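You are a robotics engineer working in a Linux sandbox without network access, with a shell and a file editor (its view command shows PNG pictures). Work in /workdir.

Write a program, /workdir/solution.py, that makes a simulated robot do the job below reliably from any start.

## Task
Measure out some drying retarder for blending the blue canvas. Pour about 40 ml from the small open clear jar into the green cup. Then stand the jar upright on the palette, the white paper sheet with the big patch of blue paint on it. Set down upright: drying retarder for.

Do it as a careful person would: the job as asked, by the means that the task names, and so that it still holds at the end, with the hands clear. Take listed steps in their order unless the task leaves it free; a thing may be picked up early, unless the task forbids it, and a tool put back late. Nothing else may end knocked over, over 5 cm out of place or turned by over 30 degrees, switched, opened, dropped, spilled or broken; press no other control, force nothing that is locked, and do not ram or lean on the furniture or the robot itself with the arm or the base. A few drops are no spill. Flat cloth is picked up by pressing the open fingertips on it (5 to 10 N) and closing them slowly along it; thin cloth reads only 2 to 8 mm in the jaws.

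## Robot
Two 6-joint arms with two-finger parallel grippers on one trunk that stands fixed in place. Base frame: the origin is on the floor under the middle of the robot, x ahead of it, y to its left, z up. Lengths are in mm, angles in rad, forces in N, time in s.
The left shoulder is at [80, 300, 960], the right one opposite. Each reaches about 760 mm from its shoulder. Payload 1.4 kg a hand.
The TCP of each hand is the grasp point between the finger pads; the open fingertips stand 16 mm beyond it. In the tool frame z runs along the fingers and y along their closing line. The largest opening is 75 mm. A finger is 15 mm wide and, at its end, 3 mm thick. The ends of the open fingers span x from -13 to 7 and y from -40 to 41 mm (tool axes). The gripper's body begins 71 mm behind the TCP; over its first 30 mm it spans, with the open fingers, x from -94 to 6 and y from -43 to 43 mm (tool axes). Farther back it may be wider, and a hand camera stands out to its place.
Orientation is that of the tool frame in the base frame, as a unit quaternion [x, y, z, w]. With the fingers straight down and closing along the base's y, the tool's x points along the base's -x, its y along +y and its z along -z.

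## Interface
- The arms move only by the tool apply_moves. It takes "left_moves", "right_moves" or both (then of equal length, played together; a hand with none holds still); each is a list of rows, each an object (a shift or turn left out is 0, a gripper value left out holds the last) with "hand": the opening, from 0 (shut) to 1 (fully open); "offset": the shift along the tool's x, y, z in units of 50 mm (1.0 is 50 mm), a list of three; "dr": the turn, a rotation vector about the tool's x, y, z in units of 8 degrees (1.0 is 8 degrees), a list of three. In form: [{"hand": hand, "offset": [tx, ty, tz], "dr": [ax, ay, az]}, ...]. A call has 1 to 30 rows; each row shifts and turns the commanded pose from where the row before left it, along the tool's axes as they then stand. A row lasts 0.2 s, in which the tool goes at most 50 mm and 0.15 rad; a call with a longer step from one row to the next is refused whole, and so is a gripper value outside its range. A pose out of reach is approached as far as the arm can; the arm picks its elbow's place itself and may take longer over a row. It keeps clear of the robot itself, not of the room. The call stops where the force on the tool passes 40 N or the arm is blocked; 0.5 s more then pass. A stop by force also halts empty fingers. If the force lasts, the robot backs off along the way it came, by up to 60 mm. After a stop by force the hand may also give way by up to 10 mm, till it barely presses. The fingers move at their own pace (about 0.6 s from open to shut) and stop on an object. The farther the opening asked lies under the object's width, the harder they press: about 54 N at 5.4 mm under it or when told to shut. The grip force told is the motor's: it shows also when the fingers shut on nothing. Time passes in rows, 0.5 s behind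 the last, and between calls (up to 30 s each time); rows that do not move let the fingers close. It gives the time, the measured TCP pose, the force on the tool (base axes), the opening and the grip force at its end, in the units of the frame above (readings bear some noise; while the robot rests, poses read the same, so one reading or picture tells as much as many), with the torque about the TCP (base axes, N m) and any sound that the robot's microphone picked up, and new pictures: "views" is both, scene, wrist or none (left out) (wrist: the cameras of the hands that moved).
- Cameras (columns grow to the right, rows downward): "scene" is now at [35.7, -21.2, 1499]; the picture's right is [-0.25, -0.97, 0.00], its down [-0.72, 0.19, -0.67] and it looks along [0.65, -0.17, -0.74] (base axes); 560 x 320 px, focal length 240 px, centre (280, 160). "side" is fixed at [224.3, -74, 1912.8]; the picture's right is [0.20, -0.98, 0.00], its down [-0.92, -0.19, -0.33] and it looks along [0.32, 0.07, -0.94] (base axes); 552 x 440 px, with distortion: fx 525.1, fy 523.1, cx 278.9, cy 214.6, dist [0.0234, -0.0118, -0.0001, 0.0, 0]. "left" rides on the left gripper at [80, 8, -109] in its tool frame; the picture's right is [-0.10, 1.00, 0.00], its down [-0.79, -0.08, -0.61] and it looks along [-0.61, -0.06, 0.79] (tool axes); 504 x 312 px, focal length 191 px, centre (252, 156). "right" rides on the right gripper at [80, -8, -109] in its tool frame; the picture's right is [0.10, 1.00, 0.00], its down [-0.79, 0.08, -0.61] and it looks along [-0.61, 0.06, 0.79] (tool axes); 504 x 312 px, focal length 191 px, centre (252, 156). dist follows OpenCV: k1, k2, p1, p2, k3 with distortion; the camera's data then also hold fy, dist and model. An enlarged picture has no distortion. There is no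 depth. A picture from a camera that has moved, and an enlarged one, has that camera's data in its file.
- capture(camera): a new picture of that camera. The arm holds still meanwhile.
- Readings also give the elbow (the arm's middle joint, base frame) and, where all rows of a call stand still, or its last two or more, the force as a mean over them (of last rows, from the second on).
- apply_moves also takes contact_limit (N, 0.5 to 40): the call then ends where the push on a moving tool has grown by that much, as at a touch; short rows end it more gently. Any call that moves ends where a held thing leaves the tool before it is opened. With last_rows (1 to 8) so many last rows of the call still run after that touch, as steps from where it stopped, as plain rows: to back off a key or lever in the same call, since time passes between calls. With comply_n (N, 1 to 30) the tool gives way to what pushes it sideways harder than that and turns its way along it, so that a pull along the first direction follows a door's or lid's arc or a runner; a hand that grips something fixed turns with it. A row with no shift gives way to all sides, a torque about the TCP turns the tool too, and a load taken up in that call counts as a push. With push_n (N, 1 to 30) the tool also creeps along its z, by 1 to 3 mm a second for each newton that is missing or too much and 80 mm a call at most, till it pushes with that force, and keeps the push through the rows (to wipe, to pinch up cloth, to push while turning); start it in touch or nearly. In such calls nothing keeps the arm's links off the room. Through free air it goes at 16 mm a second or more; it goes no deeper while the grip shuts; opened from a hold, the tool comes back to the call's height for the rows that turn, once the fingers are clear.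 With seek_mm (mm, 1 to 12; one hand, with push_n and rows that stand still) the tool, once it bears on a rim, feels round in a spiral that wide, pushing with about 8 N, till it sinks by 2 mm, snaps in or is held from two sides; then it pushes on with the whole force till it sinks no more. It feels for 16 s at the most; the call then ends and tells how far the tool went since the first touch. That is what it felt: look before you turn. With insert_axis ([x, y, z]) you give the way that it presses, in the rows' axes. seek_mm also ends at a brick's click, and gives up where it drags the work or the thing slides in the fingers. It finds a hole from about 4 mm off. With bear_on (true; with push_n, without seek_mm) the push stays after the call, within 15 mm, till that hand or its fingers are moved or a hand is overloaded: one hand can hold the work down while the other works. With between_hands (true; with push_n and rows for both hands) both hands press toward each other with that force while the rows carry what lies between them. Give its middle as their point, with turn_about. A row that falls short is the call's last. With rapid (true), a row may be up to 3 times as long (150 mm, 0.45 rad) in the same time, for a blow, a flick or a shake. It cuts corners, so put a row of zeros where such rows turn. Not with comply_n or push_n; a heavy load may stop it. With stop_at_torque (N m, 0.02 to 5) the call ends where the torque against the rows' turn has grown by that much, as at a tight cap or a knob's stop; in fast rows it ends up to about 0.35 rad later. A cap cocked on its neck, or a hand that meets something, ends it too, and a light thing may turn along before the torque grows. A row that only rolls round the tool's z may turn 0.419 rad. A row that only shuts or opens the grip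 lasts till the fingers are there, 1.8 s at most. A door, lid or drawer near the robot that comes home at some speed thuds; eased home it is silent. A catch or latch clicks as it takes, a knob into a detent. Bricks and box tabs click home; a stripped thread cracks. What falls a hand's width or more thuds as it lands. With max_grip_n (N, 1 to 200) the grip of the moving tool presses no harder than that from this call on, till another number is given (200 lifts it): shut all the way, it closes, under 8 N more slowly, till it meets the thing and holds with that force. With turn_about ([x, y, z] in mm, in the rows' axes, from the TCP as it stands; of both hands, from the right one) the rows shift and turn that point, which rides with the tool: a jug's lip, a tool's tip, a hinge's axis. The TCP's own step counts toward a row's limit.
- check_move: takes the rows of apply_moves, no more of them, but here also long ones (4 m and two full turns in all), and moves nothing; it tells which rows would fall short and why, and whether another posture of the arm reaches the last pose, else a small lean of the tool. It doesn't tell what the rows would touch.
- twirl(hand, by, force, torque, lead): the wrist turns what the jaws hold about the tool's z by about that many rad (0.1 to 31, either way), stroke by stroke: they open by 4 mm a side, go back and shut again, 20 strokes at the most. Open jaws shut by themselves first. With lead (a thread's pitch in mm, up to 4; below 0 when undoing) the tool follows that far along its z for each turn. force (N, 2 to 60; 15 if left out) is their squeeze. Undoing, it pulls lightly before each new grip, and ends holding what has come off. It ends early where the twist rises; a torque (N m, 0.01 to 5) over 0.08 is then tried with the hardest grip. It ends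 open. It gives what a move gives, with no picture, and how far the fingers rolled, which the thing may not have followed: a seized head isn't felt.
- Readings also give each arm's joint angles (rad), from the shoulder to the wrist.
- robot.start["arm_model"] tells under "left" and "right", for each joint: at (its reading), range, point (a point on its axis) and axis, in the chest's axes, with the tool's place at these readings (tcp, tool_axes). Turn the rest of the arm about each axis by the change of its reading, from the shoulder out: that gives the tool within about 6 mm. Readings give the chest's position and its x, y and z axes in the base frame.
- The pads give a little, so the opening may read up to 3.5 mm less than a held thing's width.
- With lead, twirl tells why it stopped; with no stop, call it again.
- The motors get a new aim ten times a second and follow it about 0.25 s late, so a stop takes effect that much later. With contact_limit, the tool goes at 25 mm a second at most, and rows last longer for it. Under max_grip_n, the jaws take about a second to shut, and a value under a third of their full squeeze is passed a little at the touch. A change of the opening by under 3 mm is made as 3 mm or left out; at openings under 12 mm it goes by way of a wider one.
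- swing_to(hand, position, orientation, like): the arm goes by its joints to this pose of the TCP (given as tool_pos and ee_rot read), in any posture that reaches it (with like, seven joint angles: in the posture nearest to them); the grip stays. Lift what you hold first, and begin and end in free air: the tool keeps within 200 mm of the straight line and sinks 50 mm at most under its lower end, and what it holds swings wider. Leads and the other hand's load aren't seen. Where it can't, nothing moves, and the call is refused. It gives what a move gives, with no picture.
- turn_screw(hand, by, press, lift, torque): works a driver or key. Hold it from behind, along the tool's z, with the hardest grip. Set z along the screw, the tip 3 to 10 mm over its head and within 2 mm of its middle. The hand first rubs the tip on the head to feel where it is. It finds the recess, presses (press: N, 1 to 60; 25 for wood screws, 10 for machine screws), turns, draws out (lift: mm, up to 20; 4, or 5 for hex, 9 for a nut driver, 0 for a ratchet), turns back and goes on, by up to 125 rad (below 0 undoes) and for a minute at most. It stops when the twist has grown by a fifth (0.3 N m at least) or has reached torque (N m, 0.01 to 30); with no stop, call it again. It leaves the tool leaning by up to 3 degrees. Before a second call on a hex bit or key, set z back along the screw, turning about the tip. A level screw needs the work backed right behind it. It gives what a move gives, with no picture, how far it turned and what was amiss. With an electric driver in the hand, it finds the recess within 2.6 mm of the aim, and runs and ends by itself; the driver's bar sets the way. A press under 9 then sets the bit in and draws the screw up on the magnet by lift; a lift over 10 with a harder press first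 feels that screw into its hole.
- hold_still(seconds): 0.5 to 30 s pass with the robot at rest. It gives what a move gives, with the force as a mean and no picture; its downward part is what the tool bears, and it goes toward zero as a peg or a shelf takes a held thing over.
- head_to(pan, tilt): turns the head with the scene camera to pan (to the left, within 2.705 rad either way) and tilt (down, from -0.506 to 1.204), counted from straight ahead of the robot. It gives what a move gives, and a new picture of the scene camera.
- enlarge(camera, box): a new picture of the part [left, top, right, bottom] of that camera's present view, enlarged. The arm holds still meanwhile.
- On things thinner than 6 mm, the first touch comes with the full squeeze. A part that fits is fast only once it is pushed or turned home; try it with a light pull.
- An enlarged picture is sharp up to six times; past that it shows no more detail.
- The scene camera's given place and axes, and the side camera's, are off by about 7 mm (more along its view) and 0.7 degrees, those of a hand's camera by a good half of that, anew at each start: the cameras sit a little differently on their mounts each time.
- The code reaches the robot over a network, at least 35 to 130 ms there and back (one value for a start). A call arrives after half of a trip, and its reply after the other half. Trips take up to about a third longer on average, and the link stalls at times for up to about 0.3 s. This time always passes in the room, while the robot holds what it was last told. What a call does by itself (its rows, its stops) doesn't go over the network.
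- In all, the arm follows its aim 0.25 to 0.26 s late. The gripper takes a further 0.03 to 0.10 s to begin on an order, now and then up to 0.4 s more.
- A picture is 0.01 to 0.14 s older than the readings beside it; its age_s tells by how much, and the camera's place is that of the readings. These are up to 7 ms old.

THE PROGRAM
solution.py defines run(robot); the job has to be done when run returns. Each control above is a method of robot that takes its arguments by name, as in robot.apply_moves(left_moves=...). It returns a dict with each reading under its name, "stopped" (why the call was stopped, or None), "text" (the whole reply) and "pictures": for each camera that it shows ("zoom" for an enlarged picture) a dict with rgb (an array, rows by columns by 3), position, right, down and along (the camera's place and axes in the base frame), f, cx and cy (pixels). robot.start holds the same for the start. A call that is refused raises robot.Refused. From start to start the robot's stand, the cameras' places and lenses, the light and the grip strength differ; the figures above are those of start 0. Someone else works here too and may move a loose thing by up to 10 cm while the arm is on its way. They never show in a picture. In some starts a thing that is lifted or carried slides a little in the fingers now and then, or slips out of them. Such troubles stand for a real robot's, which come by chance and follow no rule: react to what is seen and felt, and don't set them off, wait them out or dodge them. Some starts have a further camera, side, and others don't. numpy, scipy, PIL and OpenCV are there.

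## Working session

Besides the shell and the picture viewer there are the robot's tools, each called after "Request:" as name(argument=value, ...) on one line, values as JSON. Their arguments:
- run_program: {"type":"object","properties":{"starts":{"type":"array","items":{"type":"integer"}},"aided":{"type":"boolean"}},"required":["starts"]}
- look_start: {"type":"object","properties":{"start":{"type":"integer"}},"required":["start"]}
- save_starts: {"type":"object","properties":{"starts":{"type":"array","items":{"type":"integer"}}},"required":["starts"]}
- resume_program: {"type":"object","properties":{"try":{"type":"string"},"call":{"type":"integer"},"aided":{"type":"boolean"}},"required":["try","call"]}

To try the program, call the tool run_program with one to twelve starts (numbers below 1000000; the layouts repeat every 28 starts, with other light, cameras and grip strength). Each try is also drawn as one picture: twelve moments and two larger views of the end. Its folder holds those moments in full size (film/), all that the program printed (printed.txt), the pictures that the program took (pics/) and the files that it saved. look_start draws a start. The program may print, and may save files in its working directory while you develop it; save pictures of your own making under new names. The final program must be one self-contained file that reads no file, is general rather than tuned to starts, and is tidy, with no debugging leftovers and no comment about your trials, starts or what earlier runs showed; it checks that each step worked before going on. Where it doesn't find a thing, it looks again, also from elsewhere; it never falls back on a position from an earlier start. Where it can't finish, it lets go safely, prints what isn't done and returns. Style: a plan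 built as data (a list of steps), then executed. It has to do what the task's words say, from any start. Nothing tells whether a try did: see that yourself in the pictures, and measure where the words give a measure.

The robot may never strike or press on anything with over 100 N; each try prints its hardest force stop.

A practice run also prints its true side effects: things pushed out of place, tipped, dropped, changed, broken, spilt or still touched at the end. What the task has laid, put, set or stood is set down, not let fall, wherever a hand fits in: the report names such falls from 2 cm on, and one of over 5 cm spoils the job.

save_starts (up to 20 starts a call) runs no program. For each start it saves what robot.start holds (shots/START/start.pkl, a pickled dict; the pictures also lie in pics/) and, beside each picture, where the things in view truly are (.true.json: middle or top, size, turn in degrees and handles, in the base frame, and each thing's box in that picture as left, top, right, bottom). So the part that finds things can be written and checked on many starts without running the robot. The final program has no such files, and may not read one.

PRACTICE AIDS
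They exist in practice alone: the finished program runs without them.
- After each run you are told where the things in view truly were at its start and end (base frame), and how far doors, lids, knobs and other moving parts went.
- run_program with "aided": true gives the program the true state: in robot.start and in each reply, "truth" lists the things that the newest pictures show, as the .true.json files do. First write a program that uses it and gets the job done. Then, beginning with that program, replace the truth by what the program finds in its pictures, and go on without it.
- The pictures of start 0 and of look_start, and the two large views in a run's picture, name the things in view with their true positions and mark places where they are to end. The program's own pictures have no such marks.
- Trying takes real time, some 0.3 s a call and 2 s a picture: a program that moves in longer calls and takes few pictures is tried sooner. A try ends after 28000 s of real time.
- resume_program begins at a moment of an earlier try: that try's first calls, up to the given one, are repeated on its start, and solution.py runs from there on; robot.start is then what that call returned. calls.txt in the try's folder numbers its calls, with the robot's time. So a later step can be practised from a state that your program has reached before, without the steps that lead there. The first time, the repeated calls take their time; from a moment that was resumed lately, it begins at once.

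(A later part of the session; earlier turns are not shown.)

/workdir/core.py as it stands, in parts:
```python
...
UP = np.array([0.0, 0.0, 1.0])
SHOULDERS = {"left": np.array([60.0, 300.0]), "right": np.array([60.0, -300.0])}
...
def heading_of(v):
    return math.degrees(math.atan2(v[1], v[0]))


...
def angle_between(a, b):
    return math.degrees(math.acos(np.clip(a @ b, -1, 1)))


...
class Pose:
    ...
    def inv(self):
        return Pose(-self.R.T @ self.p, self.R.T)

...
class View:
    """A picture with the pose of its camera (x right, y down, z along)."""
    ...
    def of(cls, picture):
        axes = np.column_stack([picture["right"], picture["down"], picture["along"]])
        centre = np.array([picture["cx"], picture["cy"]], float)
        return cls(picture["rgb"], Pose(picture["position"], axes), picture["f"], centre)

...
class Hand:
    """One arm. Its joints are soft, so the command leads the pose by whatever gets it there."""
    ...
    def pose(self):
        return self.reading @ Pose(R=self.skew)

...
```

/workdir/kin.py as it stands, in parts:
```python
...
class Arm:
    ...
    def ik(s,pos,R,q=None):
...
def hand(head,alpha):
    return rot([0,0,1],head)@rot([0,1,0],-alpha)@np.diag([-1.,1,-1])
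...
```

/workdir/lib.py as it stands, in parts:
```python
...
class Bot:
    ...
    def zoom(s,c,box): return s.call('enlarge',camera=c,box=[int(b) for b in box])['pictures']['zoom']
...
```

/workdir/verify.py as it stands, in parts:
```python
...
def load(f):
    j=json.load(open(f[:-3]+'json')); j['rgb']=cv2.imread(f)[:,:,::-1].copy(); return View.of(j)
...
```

```bash
cd /workdir && sed -n 175,230p runs/020_start59/calls.txt | tr '\n' ';'; echo; ls runs/020_start59/pics | tail -8; cat kin.py | head -70; cat dbg.py; cat build.sh
```

```text
175 254.7 s apply_moves;176 255.5 s apply_moves;177 256.2 s apply_moves;178 257.0 s apply_moves;179 257.8 s apply_moves;180 258.6 s apply_moves;181 259.4 s apply_moves;182 260.1 s apply_moves;183 260.9 s apply_moves;184 261.7 s apply_moves;185 262.4 s apply_moves;186 263.2 s apply_moves;187 264.0 s apply_moves;188 264.8 s apply_moves;189 265.5 s apply_moves;190 266.3 s apply_moves;191 267.1 s apply_moves;192 267.9 s apply_moves;193 268.6 s apply_moves;194 269.4 s apply_moves;195 270.2 s apply_moves;196 271.0 s apply_moves;197 271.7 s apply_moves;198 272.5 s apply_moves;199 273.3 s apply_moves;200 274.1 s apply_moves;201 274.8 s apply_moves;202 275.6 s apply_moves;203 276.4 s apply_moves;204 277.1 s apply_moves;205 277.9 s apply_moves;206 278.7 s apply_moves;207 279.5 s apply_moves;208 280.2 s apply_moves;209 281.0 s apply_moves;210 281.8 s apply_moves;211 282.5 s apply_moves;212 283.3 s apply_moves;213 284.1 s apply_moves;214 284.9 s apply_moves;215 285.6 s apply_moves;216 286.4 s apply_moves;217 287.2 s apply_moves;218 288.0 s apply_moves;219 288.7 s apply_moves;220 289.5 s apply_moves;221 290.3 s apply_moves;222 291.1 s apply_moves;223 291.8 s apply_moves;224 292.6 s apply_moves;225 293.4 s apply_moves;226 294.1 s apply_moves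;227 294.9 s apply_moves;228 295.9 s apply_moves;
174_zoom.json
174_zoom.png
179_zoom.json
179_zoom.png
184_zoom.json
184_zoom.png
190_zoom.json
190_zoom.png
import numpy as np, pickle
from scipy.spatial.transform import Rotation as Ro
def rot(axis,a): return Ro.from_rotvec(np.asarray(axis,float)*a).as_matrix()
class Arm:
    def __init__(s,m,chest):
        k=[i for i,a in enumerate(m['axis']) if np.linalg.norm(a)>.5]
        s.k=k
        s.at=np.array(m['at'])[k]; s.rng=np.array(m['range'])[k]
        s.pt=np.array(m['point'])[k]+chest; s.ax=np.array(m['axis'])[k]; s.ax/=np.linalg.norm(s.ax,axis=1)[:,None]
        s.tcp=np.array(m['tcp'])+chest; s.R0=Ro.from_matrix(np.array(m['tool_axes']).T).as_matrix()
    def fk(s,q,full=False):
        R=np.eye(3);t=np.zeros(3);P=[];A=[]
        for p,a,d in zip(s.pt,s.ax,q-s.at):
            P.append(R@p+t);A.append(R@a)
            r=rot(a,d); t=t+R@(p-r@p); R=R@r
        if full: return R@s.tcp+t,R@s.R0,np.array(P),np.array(A)
        return R@s.tcp+t,R@s.R0
    def ik(s,pos,R,q=None):
        q=s.at.copy() if q is None else q.copy()
        for i in range(60):
            p,r,P,A=s.fk(q,True)
            e=np.r_[pos-p,200*Ro.from_matrix(R@r.T).as_rotvec()]
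            if np.linalg.norm(e)<.2: break
            J=np.r_[np.cross(A,p-P).T,200*A.T]
            dq=np.linalg.solve(J.T@J+100*np.eye(6),J.T@e)
            q=np.clip(q+dq/max(1,abs(dq).max()/.4),s.rng[:,0],s.rng[:,1])
        return q,np.linalg.norm(e)
def hand(head,alpha):
    return rot([0,0,1],head)@rot([0,1,0],-alpha)@np.diag([-1.,1,-1])
if __name__=='__main__':
    np.set_printoptions(precision=2,suppress=True,linewidth=160)
    d=pickle.load(open('shots/1/start.pkl','rb'))
    A={h:Arm(d['arm_model'][h],np.array(d['chest position'])) for h in('left','right')}
    D=np.radians
    for off in ([50,-100],[0,0],[0,-50],[-50,0]):
        print('layout',off)
        for name,xy in (('jar',[493,-19]),('pal',[535,-150]),('palc',[595,-224])):
          p=np.r_[np.add(xy,off),903]
          for h in A:
            hd=np.arctan2(*(p[:2]-A[h].pt[0][:2])[::-1])
            print('  ',name,h,[(a,round(float(A[h].ik(p,hand(hd,D(a)))[1]))) for a in (20,30,40,50,55,60)], A[h].ik(p,hand(hd,D(55)))[0])
        cup=np.r_[np.add([530,300],off),1000]
        for h in A:
          for phi in (70,-70):
            best=None
            for hd in range(-90,91,10):
                R0=hand(D(hd),D(55)); pd=np.array([np.cos(D(hd+phi)),np.sin(D(hd+phi)),0]); ax=np.cross([0,0,1],pd)
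                es=[];qs=[]
                for th in (0,40,60,80):
                    T=rot(ax,D(th)); p=cup-12*pd-T@(28*pd+[0,0,40])
                    q,e=A[h].ik(p,T@R0,qs[-1] if qs else None); es.append(e);qs.append(q)
                m=min((np.array(qs)-A[h].rng[:,0]).min(),(A[h].rng[:,1]-np.array(qs)).min())
                sc=max(es)-m*10
                if best is None or sc<best[0]: best=(sc,hd,np.array(es),m,qs[0],qs[-1])
            print('   pour',h,phi,best[1:])


# ---- development wrapper
import pickle
np.set_printoptions(precision=1,suppress=True,linewidth=200)
REC=[]; TRUTH={}; STATE={'n':0}; LOG=[]
def log(*a): LOG.append(' '.join(str(x) for x in (STATE['n'],)+a))
class Spy:
    def __init__(s,robot): s._r=robot; s.start=robot.start; s.Refused=robot.Refused; s.see(robot.start)
    def see(s,r):
        for t in r.get('truth') or []:
            o=TRUTH.get(t['name'])
            if o and t['name'] in ('mixing cup','palette sheet') and np.linalg.norm(np.subtract(o['centre'],t['centre']))>4: log('!! moved',t['name'],o['centre'],t['centre'])
            TRUTH[t['name']]=t
    def __getattr__(s,n):
        def f(**k):
            r=getattr(s._r,n)(**k); STATE['n']+=1; s.see(r)
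            if 'time' in r: STATE['t']=r['time']
            for l in r['text'].split('\n'):
                if any(w in l for w in ('out of reach','stopped','sound','heard')): log('|',l[:150])
            REC.append(('call',STATE['n'],n,{a:b for a,b in r.items() if a not in('pictures','truth','text')},TRUTH.get('drying retarder jar')))
            return r
        return f
def pk(p): return (p.p,p.R)
def rec(kind,view,**k): REC.append((kind,STATE['n'],dict(pose=pk(view.pose),f=view.f,centre=view.centre),k,dict(TRUTH)))
_fit=RoundThing.fit
def fit(self,view,guess,*search):
    sc,p=_fit(self,view,guess,*search); rec('fit',view,thing='jar' if self is JAR else 'cup',guess=pk(guess),out=pk(p),score=sc,search=search)
    d=guess.inv()@p
    log('  fit','jar' if self is JAR else 'cup',search,'%.2f'%sc,d.p,turn_vector(d.R)[:2])
    return sc,p
RoundThing.fit=fit
_play=Hand.play
def play(self,rows,command=None):
    try: _play(self,rows,command)
    finally: REC.append(('cmd',STATE['n'],self.side,pk(self.command),pk(self.reading),self.skew,None if self.load is None else pk(self.load)))
Hand.play=play
def logged(f,show):
    def g(*a,**k):
        r=f(*a,**k); log(f.__name__,show(r,*a)); return r
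    return g
def tj():
    t=TRUTH.get('drying retarder jar',{}); return t.get('centre'),t.get('tilt')
mount_error=logged(mount_error,lambda r,*a:'%.2f %s'%r)
level_from_above=logged(level_from_above,lambda r,*a:'%.3f %.1f'%(r[0],volume_at_level(r[1])))
level_in_hand=logged(level_in_hand,lambda r,*a:'%.2f %.1f'%(r[0],volume_at_level(r[1])))
Job.pour_to=logged(Job.pour_to,lambda r,s,h,c,d,g:'goal %.1f reached %.1f'%(g,r))
Job.survey=logged(Job.survey,lambda r,s:'poured %.1f jar %s cup %s spot %s %s'%(s.poured,s.jar.p,s.cup.p,s.spot,tj()))
Job.check_load=logged(Job.check_load,lambda r,s,h:'%s open %s %s'%(h.load.inv().p,h.opening,tj()))
Hand.aim=logged(Hand.aim,lambda r,*a:'%.1f %s'%(r,tj()))
_run=run
def run(robot):
    try: _run(Spy(robot))
    finally:
        log('t',STATE.get('t')); pickle.dump(REC,open('rec.pkl','wb')); open('log.txt','w').write('\n'.join(LOG)+'\n')
cd /workdir; cat src/[1-6]_*.py > core.py; cat core.py dbg.py > solution.py; python3 -c "import solution"
```

```bash
cd /workdir && python3 - <<'E'
from core import *
import json,glob,pickle
st=pickle.load(open('shots/0/start.pkl','rb'))
class R: start=st
h=Hand(R,'left')
for f in sorted(glob.glob('runs/020_start59/pics/*zoom.json'),key=lambda f:int(f.split('/')[-1].split('_')[0])):
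    j=json.load(open(f)); j['rgb']=None
    v=View.of(j)
    if v.pose.p[2]>1400: print(f[-13:],'head'); continue
    t=v.pose@h.camera.inv()
    print(f[-13:],np.round(t.p), 'axis',np.round(t.axis,2),'pitch %.0f'%angle_between(-UP,t.axis),'head %.0f'%heading_of(t.axis),'dist %.0f'%np.linalg.norm(t.p[:2]-SHOULDERS['left']))
E
```

```text
001_zoom.json [398. 300. 885.] axis [ 0.01 -0.01 -1.  ] pitch 1 head -44 dist 338
004_zoom.json [ 393. -299.  885.] axis [-0.01  0.   -1.  ] pitch 1 head 164 dist 685
009_zoom.json head
010_zoom.json head
011_zoom.json head
014_zoom.json [490. -63. 994.] axis [ 0.6  -0.5  -0.62] pitch 51 head -40 dist 563
016_zoom.json [485. -86. 991.] axis [ 0.6  -0.52 -0.6 ] pitch 53 head -41 dist 574
022_zoom.json [491. -88. 911.] axis [ 0.62 -0.52 -0.59] pitch 54 head -40 dist 580
025_zoom.json [ 517. -107.  912.] axis [ 0.61 -0.53 -0.59] pitch 54 head -41 dist 612
028_zoom.json [ 547. -133.  914.] axis [ 0.61 -0.52 -0.6 ] pitch 53 head -41 dist 651
033_zoom.json [ 543. -132.  913.] axis [ 0.62 -0.52 -0.59] pitch 54 head -40 dist 648
036_zoom.json [ 543. -133.  948.] axis [ 0.62 -0.52 -0.59] pitch 54 head -40 dist 648
037_zoom.json [ 543. -133.  948.] axis [ 0.62 -0.52 -0.59] pitch 54 head -40 dist 648
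042_zoom.json [ 469.  100. 1049.] axis [ 0.51 -0.21 -0.83] pitch 33 head -22 dist 456
047_zoom.json [ 476.  106. 1036.] axis [ 0.51 -0.21 -0.83] pitch 33 head -22 dist 459
048_zoom.json [ 476.  106. 1036.] axis [ 0.51 -0.21 -0.83] pitch 33 head -22 dist 459
054_zoom.json [ 549. -131. 1015.] axis [ 0.61 -0.54 -0.58] pitch 55 head -42 dist 652
068_zoom.json head
069_zoom.json head
070_zoom.json head
074_zoom.json [497. -74. 994.] axis [ 0.58 -0.5  -0.64] pitch 50 head -40 dist 576
077_zoom.json [491. -91. 986.] axis [ 0.62 -0.52 -0.59] pitch 54 head -40 dist 582
081_zoom.json [494. -94. 917.] axis [ 0.61 -0.53 -0.59] pitch 54 head -41 dist 586
083_zoom.json [ 524. -114.  911.] axis [ 0.61 -0.53 -0.6 ] pitch 53 head -41 dist 622
085_zoom.json [ 549. -135.  911.] axis [ 0.61 -0.53 -0.6 ] pitch 53 head -41 dist 655
088_zoom.json [ 549. -135.  911.] axis [ 0.6  -0.53 -0.6 ] pitch 53 head -41 dist 655
097_zoom.json head
098_zoom.json head
099_zoom.json head
102_zoom.json [496. -70. 997.] axis [ 0.6  -0.5  -0.63] pitch 51 head -40 dist 572
104_zoom.json [491. -89. 986.] axis [ 0.6  -0.53 -0.6 ] pitch 53 head -41 dist 580
108_zoom.json [494. -92. 915.] axis [ 0.61 -0.53 -0.58] pitch 54 head -41 dist 585
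110_zoom.json [ 521. -114.  912.] axis [ 0.62 -0.52 -0.59] pitch 54 head -40 dist 619
112_zoom.json [ 547. -136.  914.] axis [ 0.61 -0.52 -0.6 ] pitch 53 head -41 dist 654
114_zoom.json [ 547. -136.  914.] axis [ 0.61 -0.52 -0.6 ] pitch 53 head -41 dist 654
119_zoom.json [ 547. -138.  945.] axis [ 0.61 -0.52 -0.6 ] pitch 53 head -41 dist 655
123_zoom.json [ 467.   99. 1055.] axis [ 0.51 -0.21 -0.83] pitch 34 head -22 dist 454
129_zoom.json [ 480.  103. 1036.] axis [ 0.5  -0.21 -0.84] pitch 33 head -23 dist 464
133_zoom.json [ 571.  137. 1027.] axis [ 0.6  -0.5  -0.63] pitch 51 head -40 dist 536
134_zoom.json [ 571.  137. 1027.] axis [ 0.6  -0.5  -0.63] pitch 51 head -40 dist 536
137_zoom.json [ 565.  136. 1015.] axis [ 0.54 -0.63 -0.56] pitch 56 head -50 dist 531
142_zoom.json [ 566.  138. 1016.] axis [ 0.54 -0.65 -0.54] pitch 58 head -50 dist 531
148_zoom.json [ 477.  105. 1037.] axis [ 0.5  -0.21 -0.84] pitch 33 head -23 dist 460
154_zoom.json [ 567.  135. 1019.] axis [ 0.56 -0.57 -0.61] pitch 53 head -45 dist 533
155_zoom.json [ 566.  135. 1018.] axis [ 0.56 -0.57 -0.61] pitch 53 head -46 dist 532
158_zoom.json [ 567.  143. 1024.] axis [ 0.49 -0.69 -0.54] pitch 57 head -55 dist 531
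163_zoom.json [ 569.  142. 1023.] axis [ 0.48 -0.72 -0.51] pitch 59 head -56 dist 533
169_zoom.json [ 479.  104. 1041.] axis [ 0.47 -0.19 -0.86] pitch 30 head -22 dist 462
173_zoom.json [ 568.  139. 1023.] axis [ 0.47 -0.66 -0.59] pitch 54 head -54 dist 533
174_zoom.json [ 568.  139. 1023.] axis [ 0.47 -0.66 -0.59] pitch 54 head -54 dist 533
179_zoom.json [ 568.  144. 1020.] axis [ 0.4  -0.76 -0.52] pitch 59 head -62 dist 531
184_zoom.json [ 569.  144. 1022.] axis [ 0.4  -0.78 -0.48] pitch 61 head -63 dist 532
190_zoom.json [ 479.  106. 1041.] axis [ 0.38 -0.15 -0.91] pitch 24 head -22 dist 462
```

```bash
cd /workdir && cp solution.py good_v2.py && sh build.sh && python3 - <<'E'
import cv2,numpy as np
ims=[cv2.resize(cv2.imread(f'runs/020_start59/pics/{n}_zoom.png'),(504,312)) for n in ('129','148','163','169','184','190')]
cv2.imwrite('view/a.png',np.vstack([np.hstack(ims[:3]),np.hstack(ims[3:])]))
E
python3 - <<'E'
from kin import *
d=pickle.load(open('shots/0/start.pkl','rb'))
A=Arm(d['arm_model']['left'],np.array(d['chest position']))
print(np.round(A.pt),A.rng)
D=np.radians
for z in (900,950,1000):
  out=[]
  for a in (15,20,25,30,35,40,45,50,55,60):
    best=0;q=None
    for r in range(420,760,5):
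        p=np.r_[60+r*np.cos(D(-40)),300+r*np.sin(D(-40)),z]
        q,e=A.ik(p,hand(np.arctan2(*(p[:2]-A.pt[0][:2])[::-1]),D(a)),q)
        if e<1: best=r
    out.append((a,best))
  print(z,out)
E
```

```text
[[  60.  300.  919.]
 [  80.  300.  960.]
 [ 198.  301. 1196.]
 [ 441.  302. 1125.]
 [ 480.  302. 1051.]
 [ 441.  302. 1016.]] [[-2.58309  3.01942]
 [-1.53589  2.05949]
 [ 0.03491  3.05433]
 [-1.53589  1.53589]
 [ 0.03491  3.10669]
 [-2.05949  2.05949]]
900 [(15, 520), (20, 545), (25, 565), (30, 590), (35, 610), (40, 635), (45, 655), (50, 675), (55, 695), (60, 710)]
950 [(15, 500), (20, 520), (25, 545), (30, 570), (35, 590), (40, 615), (45, 640), (50, 660), (55, 680), (60, 700)]
1000 [(15, 465), (20, 490), (25, 515), (30, 540), (35, 565), (40, 590), (45, 615), (50, 640), (55, 660), (60, 680)]
```

View /workdir/view/a.png

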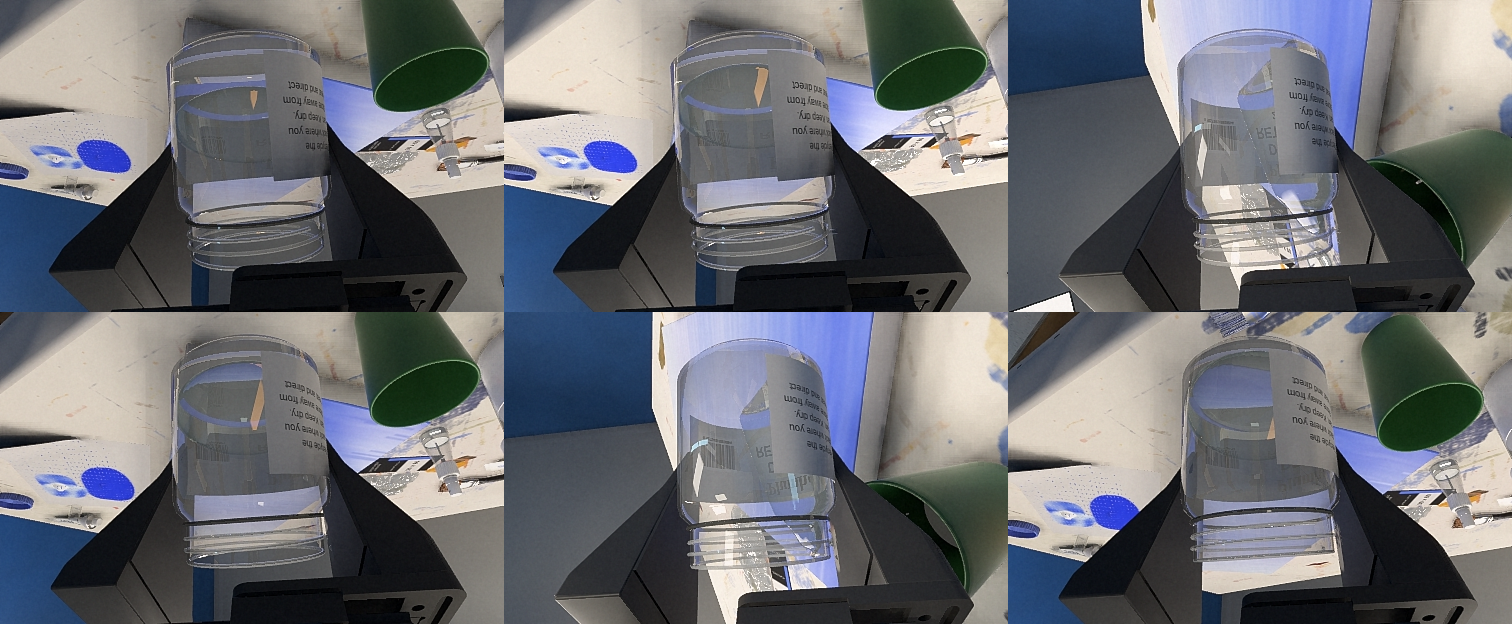

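Request:
run_program(starts=[59], aided=true)

```text
start 59: the program crashed; ended at 36 s after 29 calls; force stops 0; side effects: retarder is still touched; picture: runs/021_start59/film.png
truly, at the start (base frame, mm): drying retarder jar middle [543.0, -119.0, 901.0], turned 82.0 degrees; mixing cup middle [580.0, 200.0, 910.0], turned 90.0 degrees; palette sheet middle [645.0, -324.0, 862.0], its own corners [[823.0, -362.0, 860.0], [622.0, -143.0, 860.0], [476.0, -287.0, 896.0], [668.0, -504.0, 860.0]], 100% lying open; reading glasses middle [523.0, 309.0, 876.0], turned 139.0 degrees; glasses right arm middle [527.0, 321.0, 865.0], turned to 0.0 degrees (shut 0.0, open 87.0); glasses left arm middle [541.0, 321.0, 865.0], turned to -0.0 degrees (shut 0.0, open 77.0); blue flat brush middle [490.0, 189.0, 866.0], turned -94.0 degrees; blue flat brush bristles middle [483.0, 84.0, 864.0], turned to 0.3 degrees (shut 0.0, open 55.0); rinse water tub middle [695.0, 331.0, 919.0], turned 147.0 degrees; drying retarder jar lid middle [615.0, -519.0, 867.0], turned 90.0 degrees; clear dust cap middle [712.0, -470.0, 876.0], turned 90.0 degrees; titanium white tube cap middle [775.0, -486.0, 880.0], turned 78.0 degrees; titanium white paint tube middle [757.0, -548.0, 871.0], turned 78.0 degrees; mist bottle middle [836.0, 242.0, 897.0], turned -20.0 degrees; mist bottle pump head middle [836.0, 242.0, 907.0], turned -20.0 degrees; mist bottle button middle [836.0, 242.0, 957.0], slid to -0.0 (shut 0.0, open 6.0)
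truly, at the end (base frame, mm): drying retarder jar middle [542.0, -118.0, 901.0], turned 82.0 degrees; mixing cup middle [580.0, 200.0, 910.0], turned 90.0 degrees; palette sheet middle [645.0, -324.0, 862.0], its own corners [[823.0, -362.0, 860.0], [622.0, -143.0, 860.0], [476.0, -287.0, 896.0], [668.0, -504.0, 860.0]], 100% lying open; blue flat brush bristles middle [483.0, 84.0, 864.0], turned to 0.3 degrees (shut 0.0, open 55.0); blue canvas middle [828.0, -100.0, 878.0], turned 131.0 degrees; blue flat brush middle [490.0, 189.0, 866.0], turned -94.0 degrees; drying retarder jar lid middle [615.0, -519.0, 867.0], turned 90.0 degrees; clear dust cap middle [712.0, -470.0, 876.0], turned 90.0 degrees; titanium white tube cap middle [775.0, -486.0, 880.0], turned 78.0 degrees; reading glasses middle [523.0, 309.0, 876.0], turned 139.0 degrees; glasses left arm middle [541.0, 321.0, 865.0], turned to -0.0 degrees (shut 0.0, open 77.0); glasses right arm middle [527.0, 321.0, 865.0], turned to 0.0 degrees (shut 0.0, open 87.0)
truly, parts that move: glasses right arm turns from 0 (shut) to 87 (open) degrees: 0 at the start, 0 to 0 on the way, 0 at the end; glasses left arm turns from 0 (shut) to 77 (open) degrees: -0 at the start, -0 to -0 on the way, -0 at the end; blue flat brush bristles turns from 0 (shut) to 55 (open) degrees: 0.3 at the start, 0.3 to 0.3 on the way, 0.3 at the end; mist bottle button slides from 0 (shut) to 6 (open) mm: -0 at the start, -0 to -0 on the way, -0 at the end
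Traceback (most recent call last):
  File "solution.py", line 971, in run
    try: _run(Spy(robot))
         ~~~~^^^^^^^^^^^^
  File "solution.py", line 914, in run
    execute(job)
    ~~~~~~~^^^^^
  File "solution.py", line 897, in execute
    action(job, step.hand)
    ~~~~~~^^^^^^^^^^^^^^^^
  File "solution.py", line 701, in take_jar
    self.check_load(hand, always=True)
    ~~~~~~~~~~~~~~~^^^^^^^^^^^^^^^^^^^
  File "solution.py", line 958, in g
    r=f(*a,**k); log(f.__name__,show(r,*a)); return r
TypeError: Job.check_load() got multiple values for argument 'always'
```

```bash
cd /workdir && sed -i "s/^Job.check_load=logged(Job.check_load,lambda r,s,h:\(.*\))$/Job.check_load=staticmethod(logged(Job.check_load,lambda r,h:\1))/" dbg.py && grep -n check_load dbg.py && sh build.sh
```

```text
49:Job.check_load=staticmethod(logged(Job.check_load,lambda r,h:'%s open %s %s'%(h.load.inv().p,h.opening,tj())))
```

Request:
run_program(starts=[59], aided=true)

```text
start 59: the program ran to its end; ended at 395 s after 291 calls; force stops 0; side effects: none; picture: runs/022_start59/film.png
truly, at the start (base frame, mm): drying retarder jar middle [543.0, -119.0, 901.0], turned 82.0 degrees; mixing cup middle [580.0, 200.0, 910.0], turned 90.0 degrees; palette sheet middle [645.0, -324.0, 862.0], its own corners [[823.0, -362.0, 860.0], [622.0, -143.0, 860.0], [476.0, -287.0, 896.0], [668.0, -504.0, 860.0]], 100% lying open; reading glasses middle [523.0, 309.0, 876.0], turned 139.0 degrees; glasses right arm middle [527.0, 321.0, 865.0], turned to 0.0 degrees (shut 0.0, open 87.0); glasses left arm middle [541.0, 321.0, 865.0], turned to -0.0 degrees (shut 0.0, open 77.0); blue flat brush middle [490.0, 189.0, 866.0], turned -94.0 degrees; blue flat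 brush bristles middle [483.0, 84.0, 864.0], turned to 0.3 degrees (shut 0.0, open 55.0); rinse water tub middle [695.0, 331.0, 919.0], turned 147.0 degrees; drying retarder jar lid middle [615.0, -519.0, 867.0], turned 90.0 degrees; clear dust cap middle [712.0, -470.0, 876.0], turned 90.0 degrees; titanium white tube cap middle [775.0, -486.0, 880.0], turned 78.0 degrees; titanium white paint tube middle [757.0, -548.0, 871.0], turned 78.0 degrees; mist bottle middle [836.0, 242.0, 897.0], turned -20.0 degrees; mist bottle pump head middle [836.0, 242.0, 907.0], turned -20.0 degrees; mist bottle button middle [836.0, 242.0, 957.0], slid to -0.0 (shut 0.0, open 6.0)
truly, at the end (base frame, mm): drying retarder jar middle [608.0, -316.0, 901.0], turned 89.0 degrees; mixing cup middle [580.0, 200.0, 910.0], turned 90.0 degrees; palette sheet middle [646.0, -324.0, 862.0], its own corners [[824.0, -363.0, 860.0], [624.0, -143.0, 860.0], [477.0, -286.0, 897.0], [668.0, -504.0, 860.0]], 100% lying open; reading glasses middle [523.0, 309.0, 876.0], turned 139.0 degrees; glasses right arm middle [527.0, 321.0, 865.0], turned to 0.0 degrees (shut 0.0, open 87.0); glasses left arm middle [541.0, 321.0, 865.0], turned to -0.0 degrees (shut 0.0, open 77.0); blue flat brush middle [490.0, 189.0, 866.0], turned -94.0 degrees; drying retarder jar lid middle [615.0, -519.0, 867.0], turned 90.0 degrees; rinse water tub middle [695.0, 331.0, 919.0], turned 147.0 degrees; blue flat brush bristles middle [483.0, 84.0, 864.0], turned to 0.3 degrees (shut 0.0, open 55.0); clear dust cap middle [712.0, -470.0, 876.0], turned 88.0 degrees
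truly, parts that move: glasses right arm turns from 0 (shut) to 87 (open) degrees: 0 at the start, 0 to 0 on the way, 0 at the end; glasses left arm turns from 0 (shut) to 77 (open) degrees: -0 at the start, -0 to -0 on the way, -0 at the end; blue flat brush bristles turns from 0 (shut) to 55 (open) degrees: 0.3 at the start, 0.3 to 0.3 on the way, 0.3 at the end; mist bottle button slides from 0 (shut) to 6 (open) mm: -0 at the start, -0 to -0 on the way, -0 at the end
Setback: the jar has slid too far in the fingers.
Setback: the left hand ended 26 mm off its goal.
Setback: the left hand ended 23 mm off its goal.
Setback: the left hand ended 22 mm off its goal.
Setback: the left hand ended 19 mm off its goal.
Setback: the left hand ended 36 mm off its goal.
Setback: the left hand ended 19 mm off its goal.
Setback: the left hand ended 18 mm off its goal.
Setback: the left hand ended 19 mm off its goal.
Setback: the left hand ended 32 mm off its goal.
Setback: the jar has slid too far in the fingers.
Setback: the jar has slid too far in the fingers.
Setback: the jar has slid down to its neck.
Stopped, as the palette is nowhere to be seen. Not done: the last check.
```

```bash
cd /workdir && grep -v "  fit" runs/022_start59/log.txt | cut -c1-190
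```

```text
1 mount_error 0.81 [-4.   4.1  1.8]
4 mount_error 0.89 [ 4.2 -3.3  0.5]
10 level_from_above 0.039 95.0
10 survey poured 0.0 jar [ 542.8 -113.3  864.4] cup [576.4 203.8 867.9] spot [ 597.3 -304.9  864.4] ([543.0, -119.0, 901.0], 0)
28 check_load [ 6.1 -0.5 30.5] open 65.6 ([543.0, -119.0, 901.0], 0)
32 check_load [ 9.5 -1.1 45.5] open 64.4 ([539.0, -115.0, 917.0], 1)
39 check_load [ 9.5 -1.1 45.5] open 63.8 ([468.0, 109.0, 1033.0], 19)
39 level_in_hand 0.50 92.5
43 check_load [15.9 -0.2 45.4] open 63.4 ([558.0, 133.0, 1015.0], 51)
47 check_load [15.9 -0.2 45.4] open 63.4 ([566.0, 140.0, 1012.0], 68)
50 check_load [15.9 -0.2 45.4] open 63.2 ([567.0, 140.0, 1016.0], 71)
51 pour_to goal 71.5 reached 71.0
55 check_load [15.9 -0.2 45.4] open 63.2 ([473.0, 111.0, 1034.0], 19)
55 level_in_hand 0.53 67.5
57 | left hand out of reach, approached as far as the arm can: row 18 (row 18: the arm is stretched; short by 7.0 mm and 0.0 rad)
58 | left hand out of reach, approached as far as the arm can: row 2 (row 2: the arm is stretched; short by 14.0 mm and 0.017 rad)
59 | left hand out of reach, approached as far as the arm can: row 1 (row 1: the arm is stretched; short by 7.0 mm and 0.017 rad)
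60 | left hand out of reach, approached as far as the arm can: row 1 (row 1: the arm is stretched; short by 6.0 mm and 0.0 rad)
61 | left hand out of reach, approached as far as the arm can: row 1 (row 1: the arm is stretched; short by 5.0 mm and 0.0 rad)
62 | left hand out of reach, approached as far as the arm can: row 1 (row 1: the arm is stretched; short by 6.0 mm and 0.0 rad)
63 | left hand out of reach, approached as far as the arm can: row 1 (row 1: the arm is stretched; short by 9.0 mm and 0.017 rad)
64 | left hand out of reach, approached as far as the arm can: row 1 (row 1: the arm is stretched; short by 10.0 mm and 0.017 rad)
65 | left hand out of reach, approached as far as the arm can: row 1 (row 1: the arm is stretched; short by 11.0 mm and 0.017 rad)
66 | left hand out of reach, approached as far as the arm can: row 1 (row 1: the arm is stretched; short by 6.0 mm and 0.017 rad)
67 | left hand out of reach, approached as far as the arm can: row 1 (row 1: the arm is stretched; short by 10.0 mm and 0.017 rad)
68 | left hand out of reach, approached as far as the arm can: row 1 (row 1: the arm is stretched; short by 10.0 mm and 0.017 rad)
69 | left hand out of reach, approached as far as the arm can: row 1 (row 1: the arm is stretched; short by 8.0 mm and 0.017 rad)
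70 | left hand out of reach, approached as far as the arm can: row 1 (row 1: the arm is stretched; short by 10.0 mm and 0.017 rad)
71 | left hand out of reach, approached as far as the arm can: row 1 (row 1: the arm is stretched; short by 9.0 mm and 0.017 rad)
72 | left hand out of reach, approached as far as the arm can: row 1 (row 1: the arm is stretched; short by 10.0 mm and 0.017 rad)
73 | left hand out of reach, approached as far as the arm can: row 1 (row 1: the arm is stretched; short by 8.0 mm and 0.017 rad)
74 | left hand out of reach, approached as far as the arm can: row 1 (row 1: the arm is stretched; short by 9.0 mm and 0.017 rad)
75 | left hand out of reach, approached as far as the arm can: row 1 (row 1: the arm is stretched; short by 11.0 mm and 0.0 rad)
76 | left hand out of reach, approached as far as the arm can: row 1 (row 1: the arm is stretched; short by 12.0 mm and 0.0 rad)
77 | left hand out of reach, approached as far as the arm can: row 1 (row 1: the arm is stretched; short by 10.0 mm and 0.017 rad)
78 | left hand out of reach, approached as far as the arm can: row 1 (row 1: the arm is stretched; short by 8.0 mm and 0.017 rad)
79 | left hand out of reach, approached as far as the arm can: row 1 (row 1: the arm is stretched; short by 7.0 mm and 0.0 rad)
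80 | left hand out of reach, approached as far as the arm can: row 1 (row 1: the arm is stretched; short by 6.0 mm and 0.0 rad)
81 check_load [16.7 -1.1 44.3] open 62.7 ([530.0, -102.0, 939.0], 3)
82 | left hand out of reach, approached as far as the arm can: row 2 (row 2: the arm is stretched; short by 10.0 mm and 0.017 rad)
83 | left hand out of reach, approached as far as the arm can: row 2 (row 2: the arm is stretched; short by 10.0 mm and 0.017 rad)
84 | left hand out of reach, approached as far as the arm can: row 2 (row 2: the arm is stretched; short by 8.0 mm and 0.017 rad)
85 | left hand out of reach, approached as far as the arm can: row 2 (row 2: the arm is stretched; short by 6.0 mm and 0.017 rad)
86 | left hand out of reach, approached as far as the arm can: row 1 (row 1: the arm is stretched; short by 7.0 mm and 0.017 rad)
87 | left hand out of reach, approached as far as the arm can: row 1 (row 1: the arm is stretched; short by 7.0 mm and 0.017 rad)
88 | left hand out of reach, approached as far as the arm can: row 1 (row 1: the arm is stretched; short by 7.0 mm and 0.017 rad)
89 | left hand out of reach, approached as far as the arm can: row 1 (row 1: the arm is stretched; short by 8.0 mm and 0.017 rad)
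90 check_load [16.7 -1.1 44.3] open 62.7 ([527.0, -101.0, 930.0], 3)
91 | left hand out of reach, approached as far as the arm can: row 1 (row 1: the arm is stretched; short by 5.0 mm and 0.017 rad)
92 | left hand out of reach, approached as far as the arm can: row 1 (row 1: the arm is stretched; short by 4.0 mm and 0.017 rad)
93 | left hand out of reach, approached as far as the arm can: row 1 (row 1: the arm is stretched; short by 4.0 mm and 0.0 rad)
94 | left hand out of reach, approached as far as the arm can: row 1 (row 1: the arm is stretched; short by 4.0 mm and 0.017 rad)
95 | left hand out of reach, approached as far as the arm can: row 1 (row 1: the arm is stretched; short by 9.0 mm and 0.017 rad)
96 | left hand out of reach, approached as far as the arm can: row 1 (row 1: the arm is stretched; short by 8.0 mm and 0.017 rad)
97 | left hand out of reach, approached as far as the arm can: row 1 (row 1: the arm is stretched; short by 8.0 mm and 0.017 rad)
98 | left hand out of reach, approached as far as the arm can: row 1 (row 1: the arm is stretched; short by 9.0 mm and 0.017 rad)
99 | left hand out of reach, approached as far as the arm can: row 1 (row 1: the arm is stretched; short by 9.0 mm and 0.017 rad)
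100 | left hand out of reach, approached as far as the arm can: row 1 (row 1: the arm is stretched; short by 11.0 mm and 0.0 rad)
101 | left hand out of reach, approached as far as the arm can: row 1 (row 1: the arm is stretched; short by 6.0 mm and 0.0 rad)
102 | left hand out of reach, approached as far as the arm can: row 1 (row 1: the arm is stretched; short by 7.0 mm and 0.0 rad)
110 level_from_above 0.032 69.1
110 survey poured 25.1 jar [525.5 -93.8 862.5] cup [577.3 204.2 866.6] spot [ 599.2 -305.6  862.5] ([524.0, -99.0, 901.0], 0)
126 check_load [ 6.2 -0.7 33.1] open 64.4 ([525.0, -97.0, 901.0], 0)
129 check_load [ 6.2 -0.7 33.1] open 64.4 ([524.0, -97.0, 937.0], 1)
139 check_load [ 6.  -0.6 34.6] open 64.1 ([469.0, 110.0, 1028.0], 15)
139 level_in_hand 0.62 66.5
143 check_load [ 6.  -0.6 34.6] open 64.1 ([563.0, 133.0, 1015.0], 59)
147 check_load [ 6.  -0.6 34.6] open 64.1 ([566.0, 140.0, 1011.0], 68)
151 check_load [ 6.  -0.6 34.6] open 64.1 ([566.0, 140.0, 1009.0], 71)
152 pour_to goal 71.7 reached 71.8
157 check_load [ 6.  -0.6 34.6] open 64.1 ([473.0, 113.0, 1032.0], 19)
157 level_in_hand 0.56 65.2
161 check_load [ 6.  -0.6 34.6] open 64.1 ([567.0, 136.0, 1013.0], 59)
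165 check_load [ 6.  -0.6 34.6] open 64.1 ([566.0, 143.0, 1010.0], 71)
169 check_load [ 6.  -0.6 34.6] open 63.9 ([566.0, 142.0, 1012.0], 74)
170 pour_to goal 75.5 reached 75.7
175 check_load [ 6.  -0.6 34.6] open 63.9 ([474.0, 114.0, 1029.0], 19)
175 level_in_hand 0.50 52.5
179 check_load [ 6.  -0.6 34.6] open 63.9 ([525.0, -98.0, 966.0], 1)
181 aim 15.8 ([526.0, -99.0, 903.0], 2)
182 aim 14.8 ([528.0, -100.0, 914.0], 4)
190 level_from_above 0.025 55.0
190 survey poured 39.0 jar [531.7 -96.1 862.8] cup [577.2 204.1 866.8] spot [ 598.9 -305.5  862.8] ([530.0, -102.0, 901.0], 0)
206 check_load [ 3.3  0.3 34. ] open 64.8 ([530.0, -102.0, 901.0], 0)
210 check_load [ 5.1  0.  52. ] open 64.3 ([528.0, -102.0, 915.0], 1)
214 check_load [ 5.1  0.  52. ] open 64.3 ([531.0, -101.0, 935.0], 1)
219 aim 11.4 ([530.0, -101.0, 901.0], 0)
220 aim 4.4 ([530.0, -101.0, 901.0], 1)
228 level_from_above 0.025 54.7
228 survey poured 39.0 jar [531.3 -95.7 863.4] cup [577.3 204.2 866.7] spot [ 598.3 -305.5  863.4] ([530.0, -101.0, 901.0], 0)
241 check_load [ 6.6  0.1 35.3] open 64.1 ([531.0, -102.0, 901.0], 0)
246 check_load [-14.1  -8.9   7.8] open 65.3 ([517.0, -106.0, 901.0], 0)
255 level_from_above 0.030 55.7
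255 survey poured 39.0 jar [ 496.4 -119.3  863. ] cup [577.5 204.2 866.5] spot [ 598.8 -305.6  863. ] ([495.0, -125.0, 901.0], 0)
271 check_load [ 7.2  0.5 35. ] open 65.5 ([496.0, -125.0, 901.0], 0)
274 check_load [ 7.2  0.5 35. ] open 65.5 ([495.0, -126.0, 935.0], 1)
277 check_load [ 7.2  0.5 35. ] open 65.5 ([596.0, -316.0, 940.0], 1)
279 aim 11.5 ([607.0, -316.0, 902.0], 1)
280 aim 4.2 ([608.0, -316.0, 902.0], 1)
288 level_from_above 0.157 165.8
291 t 395.4
```

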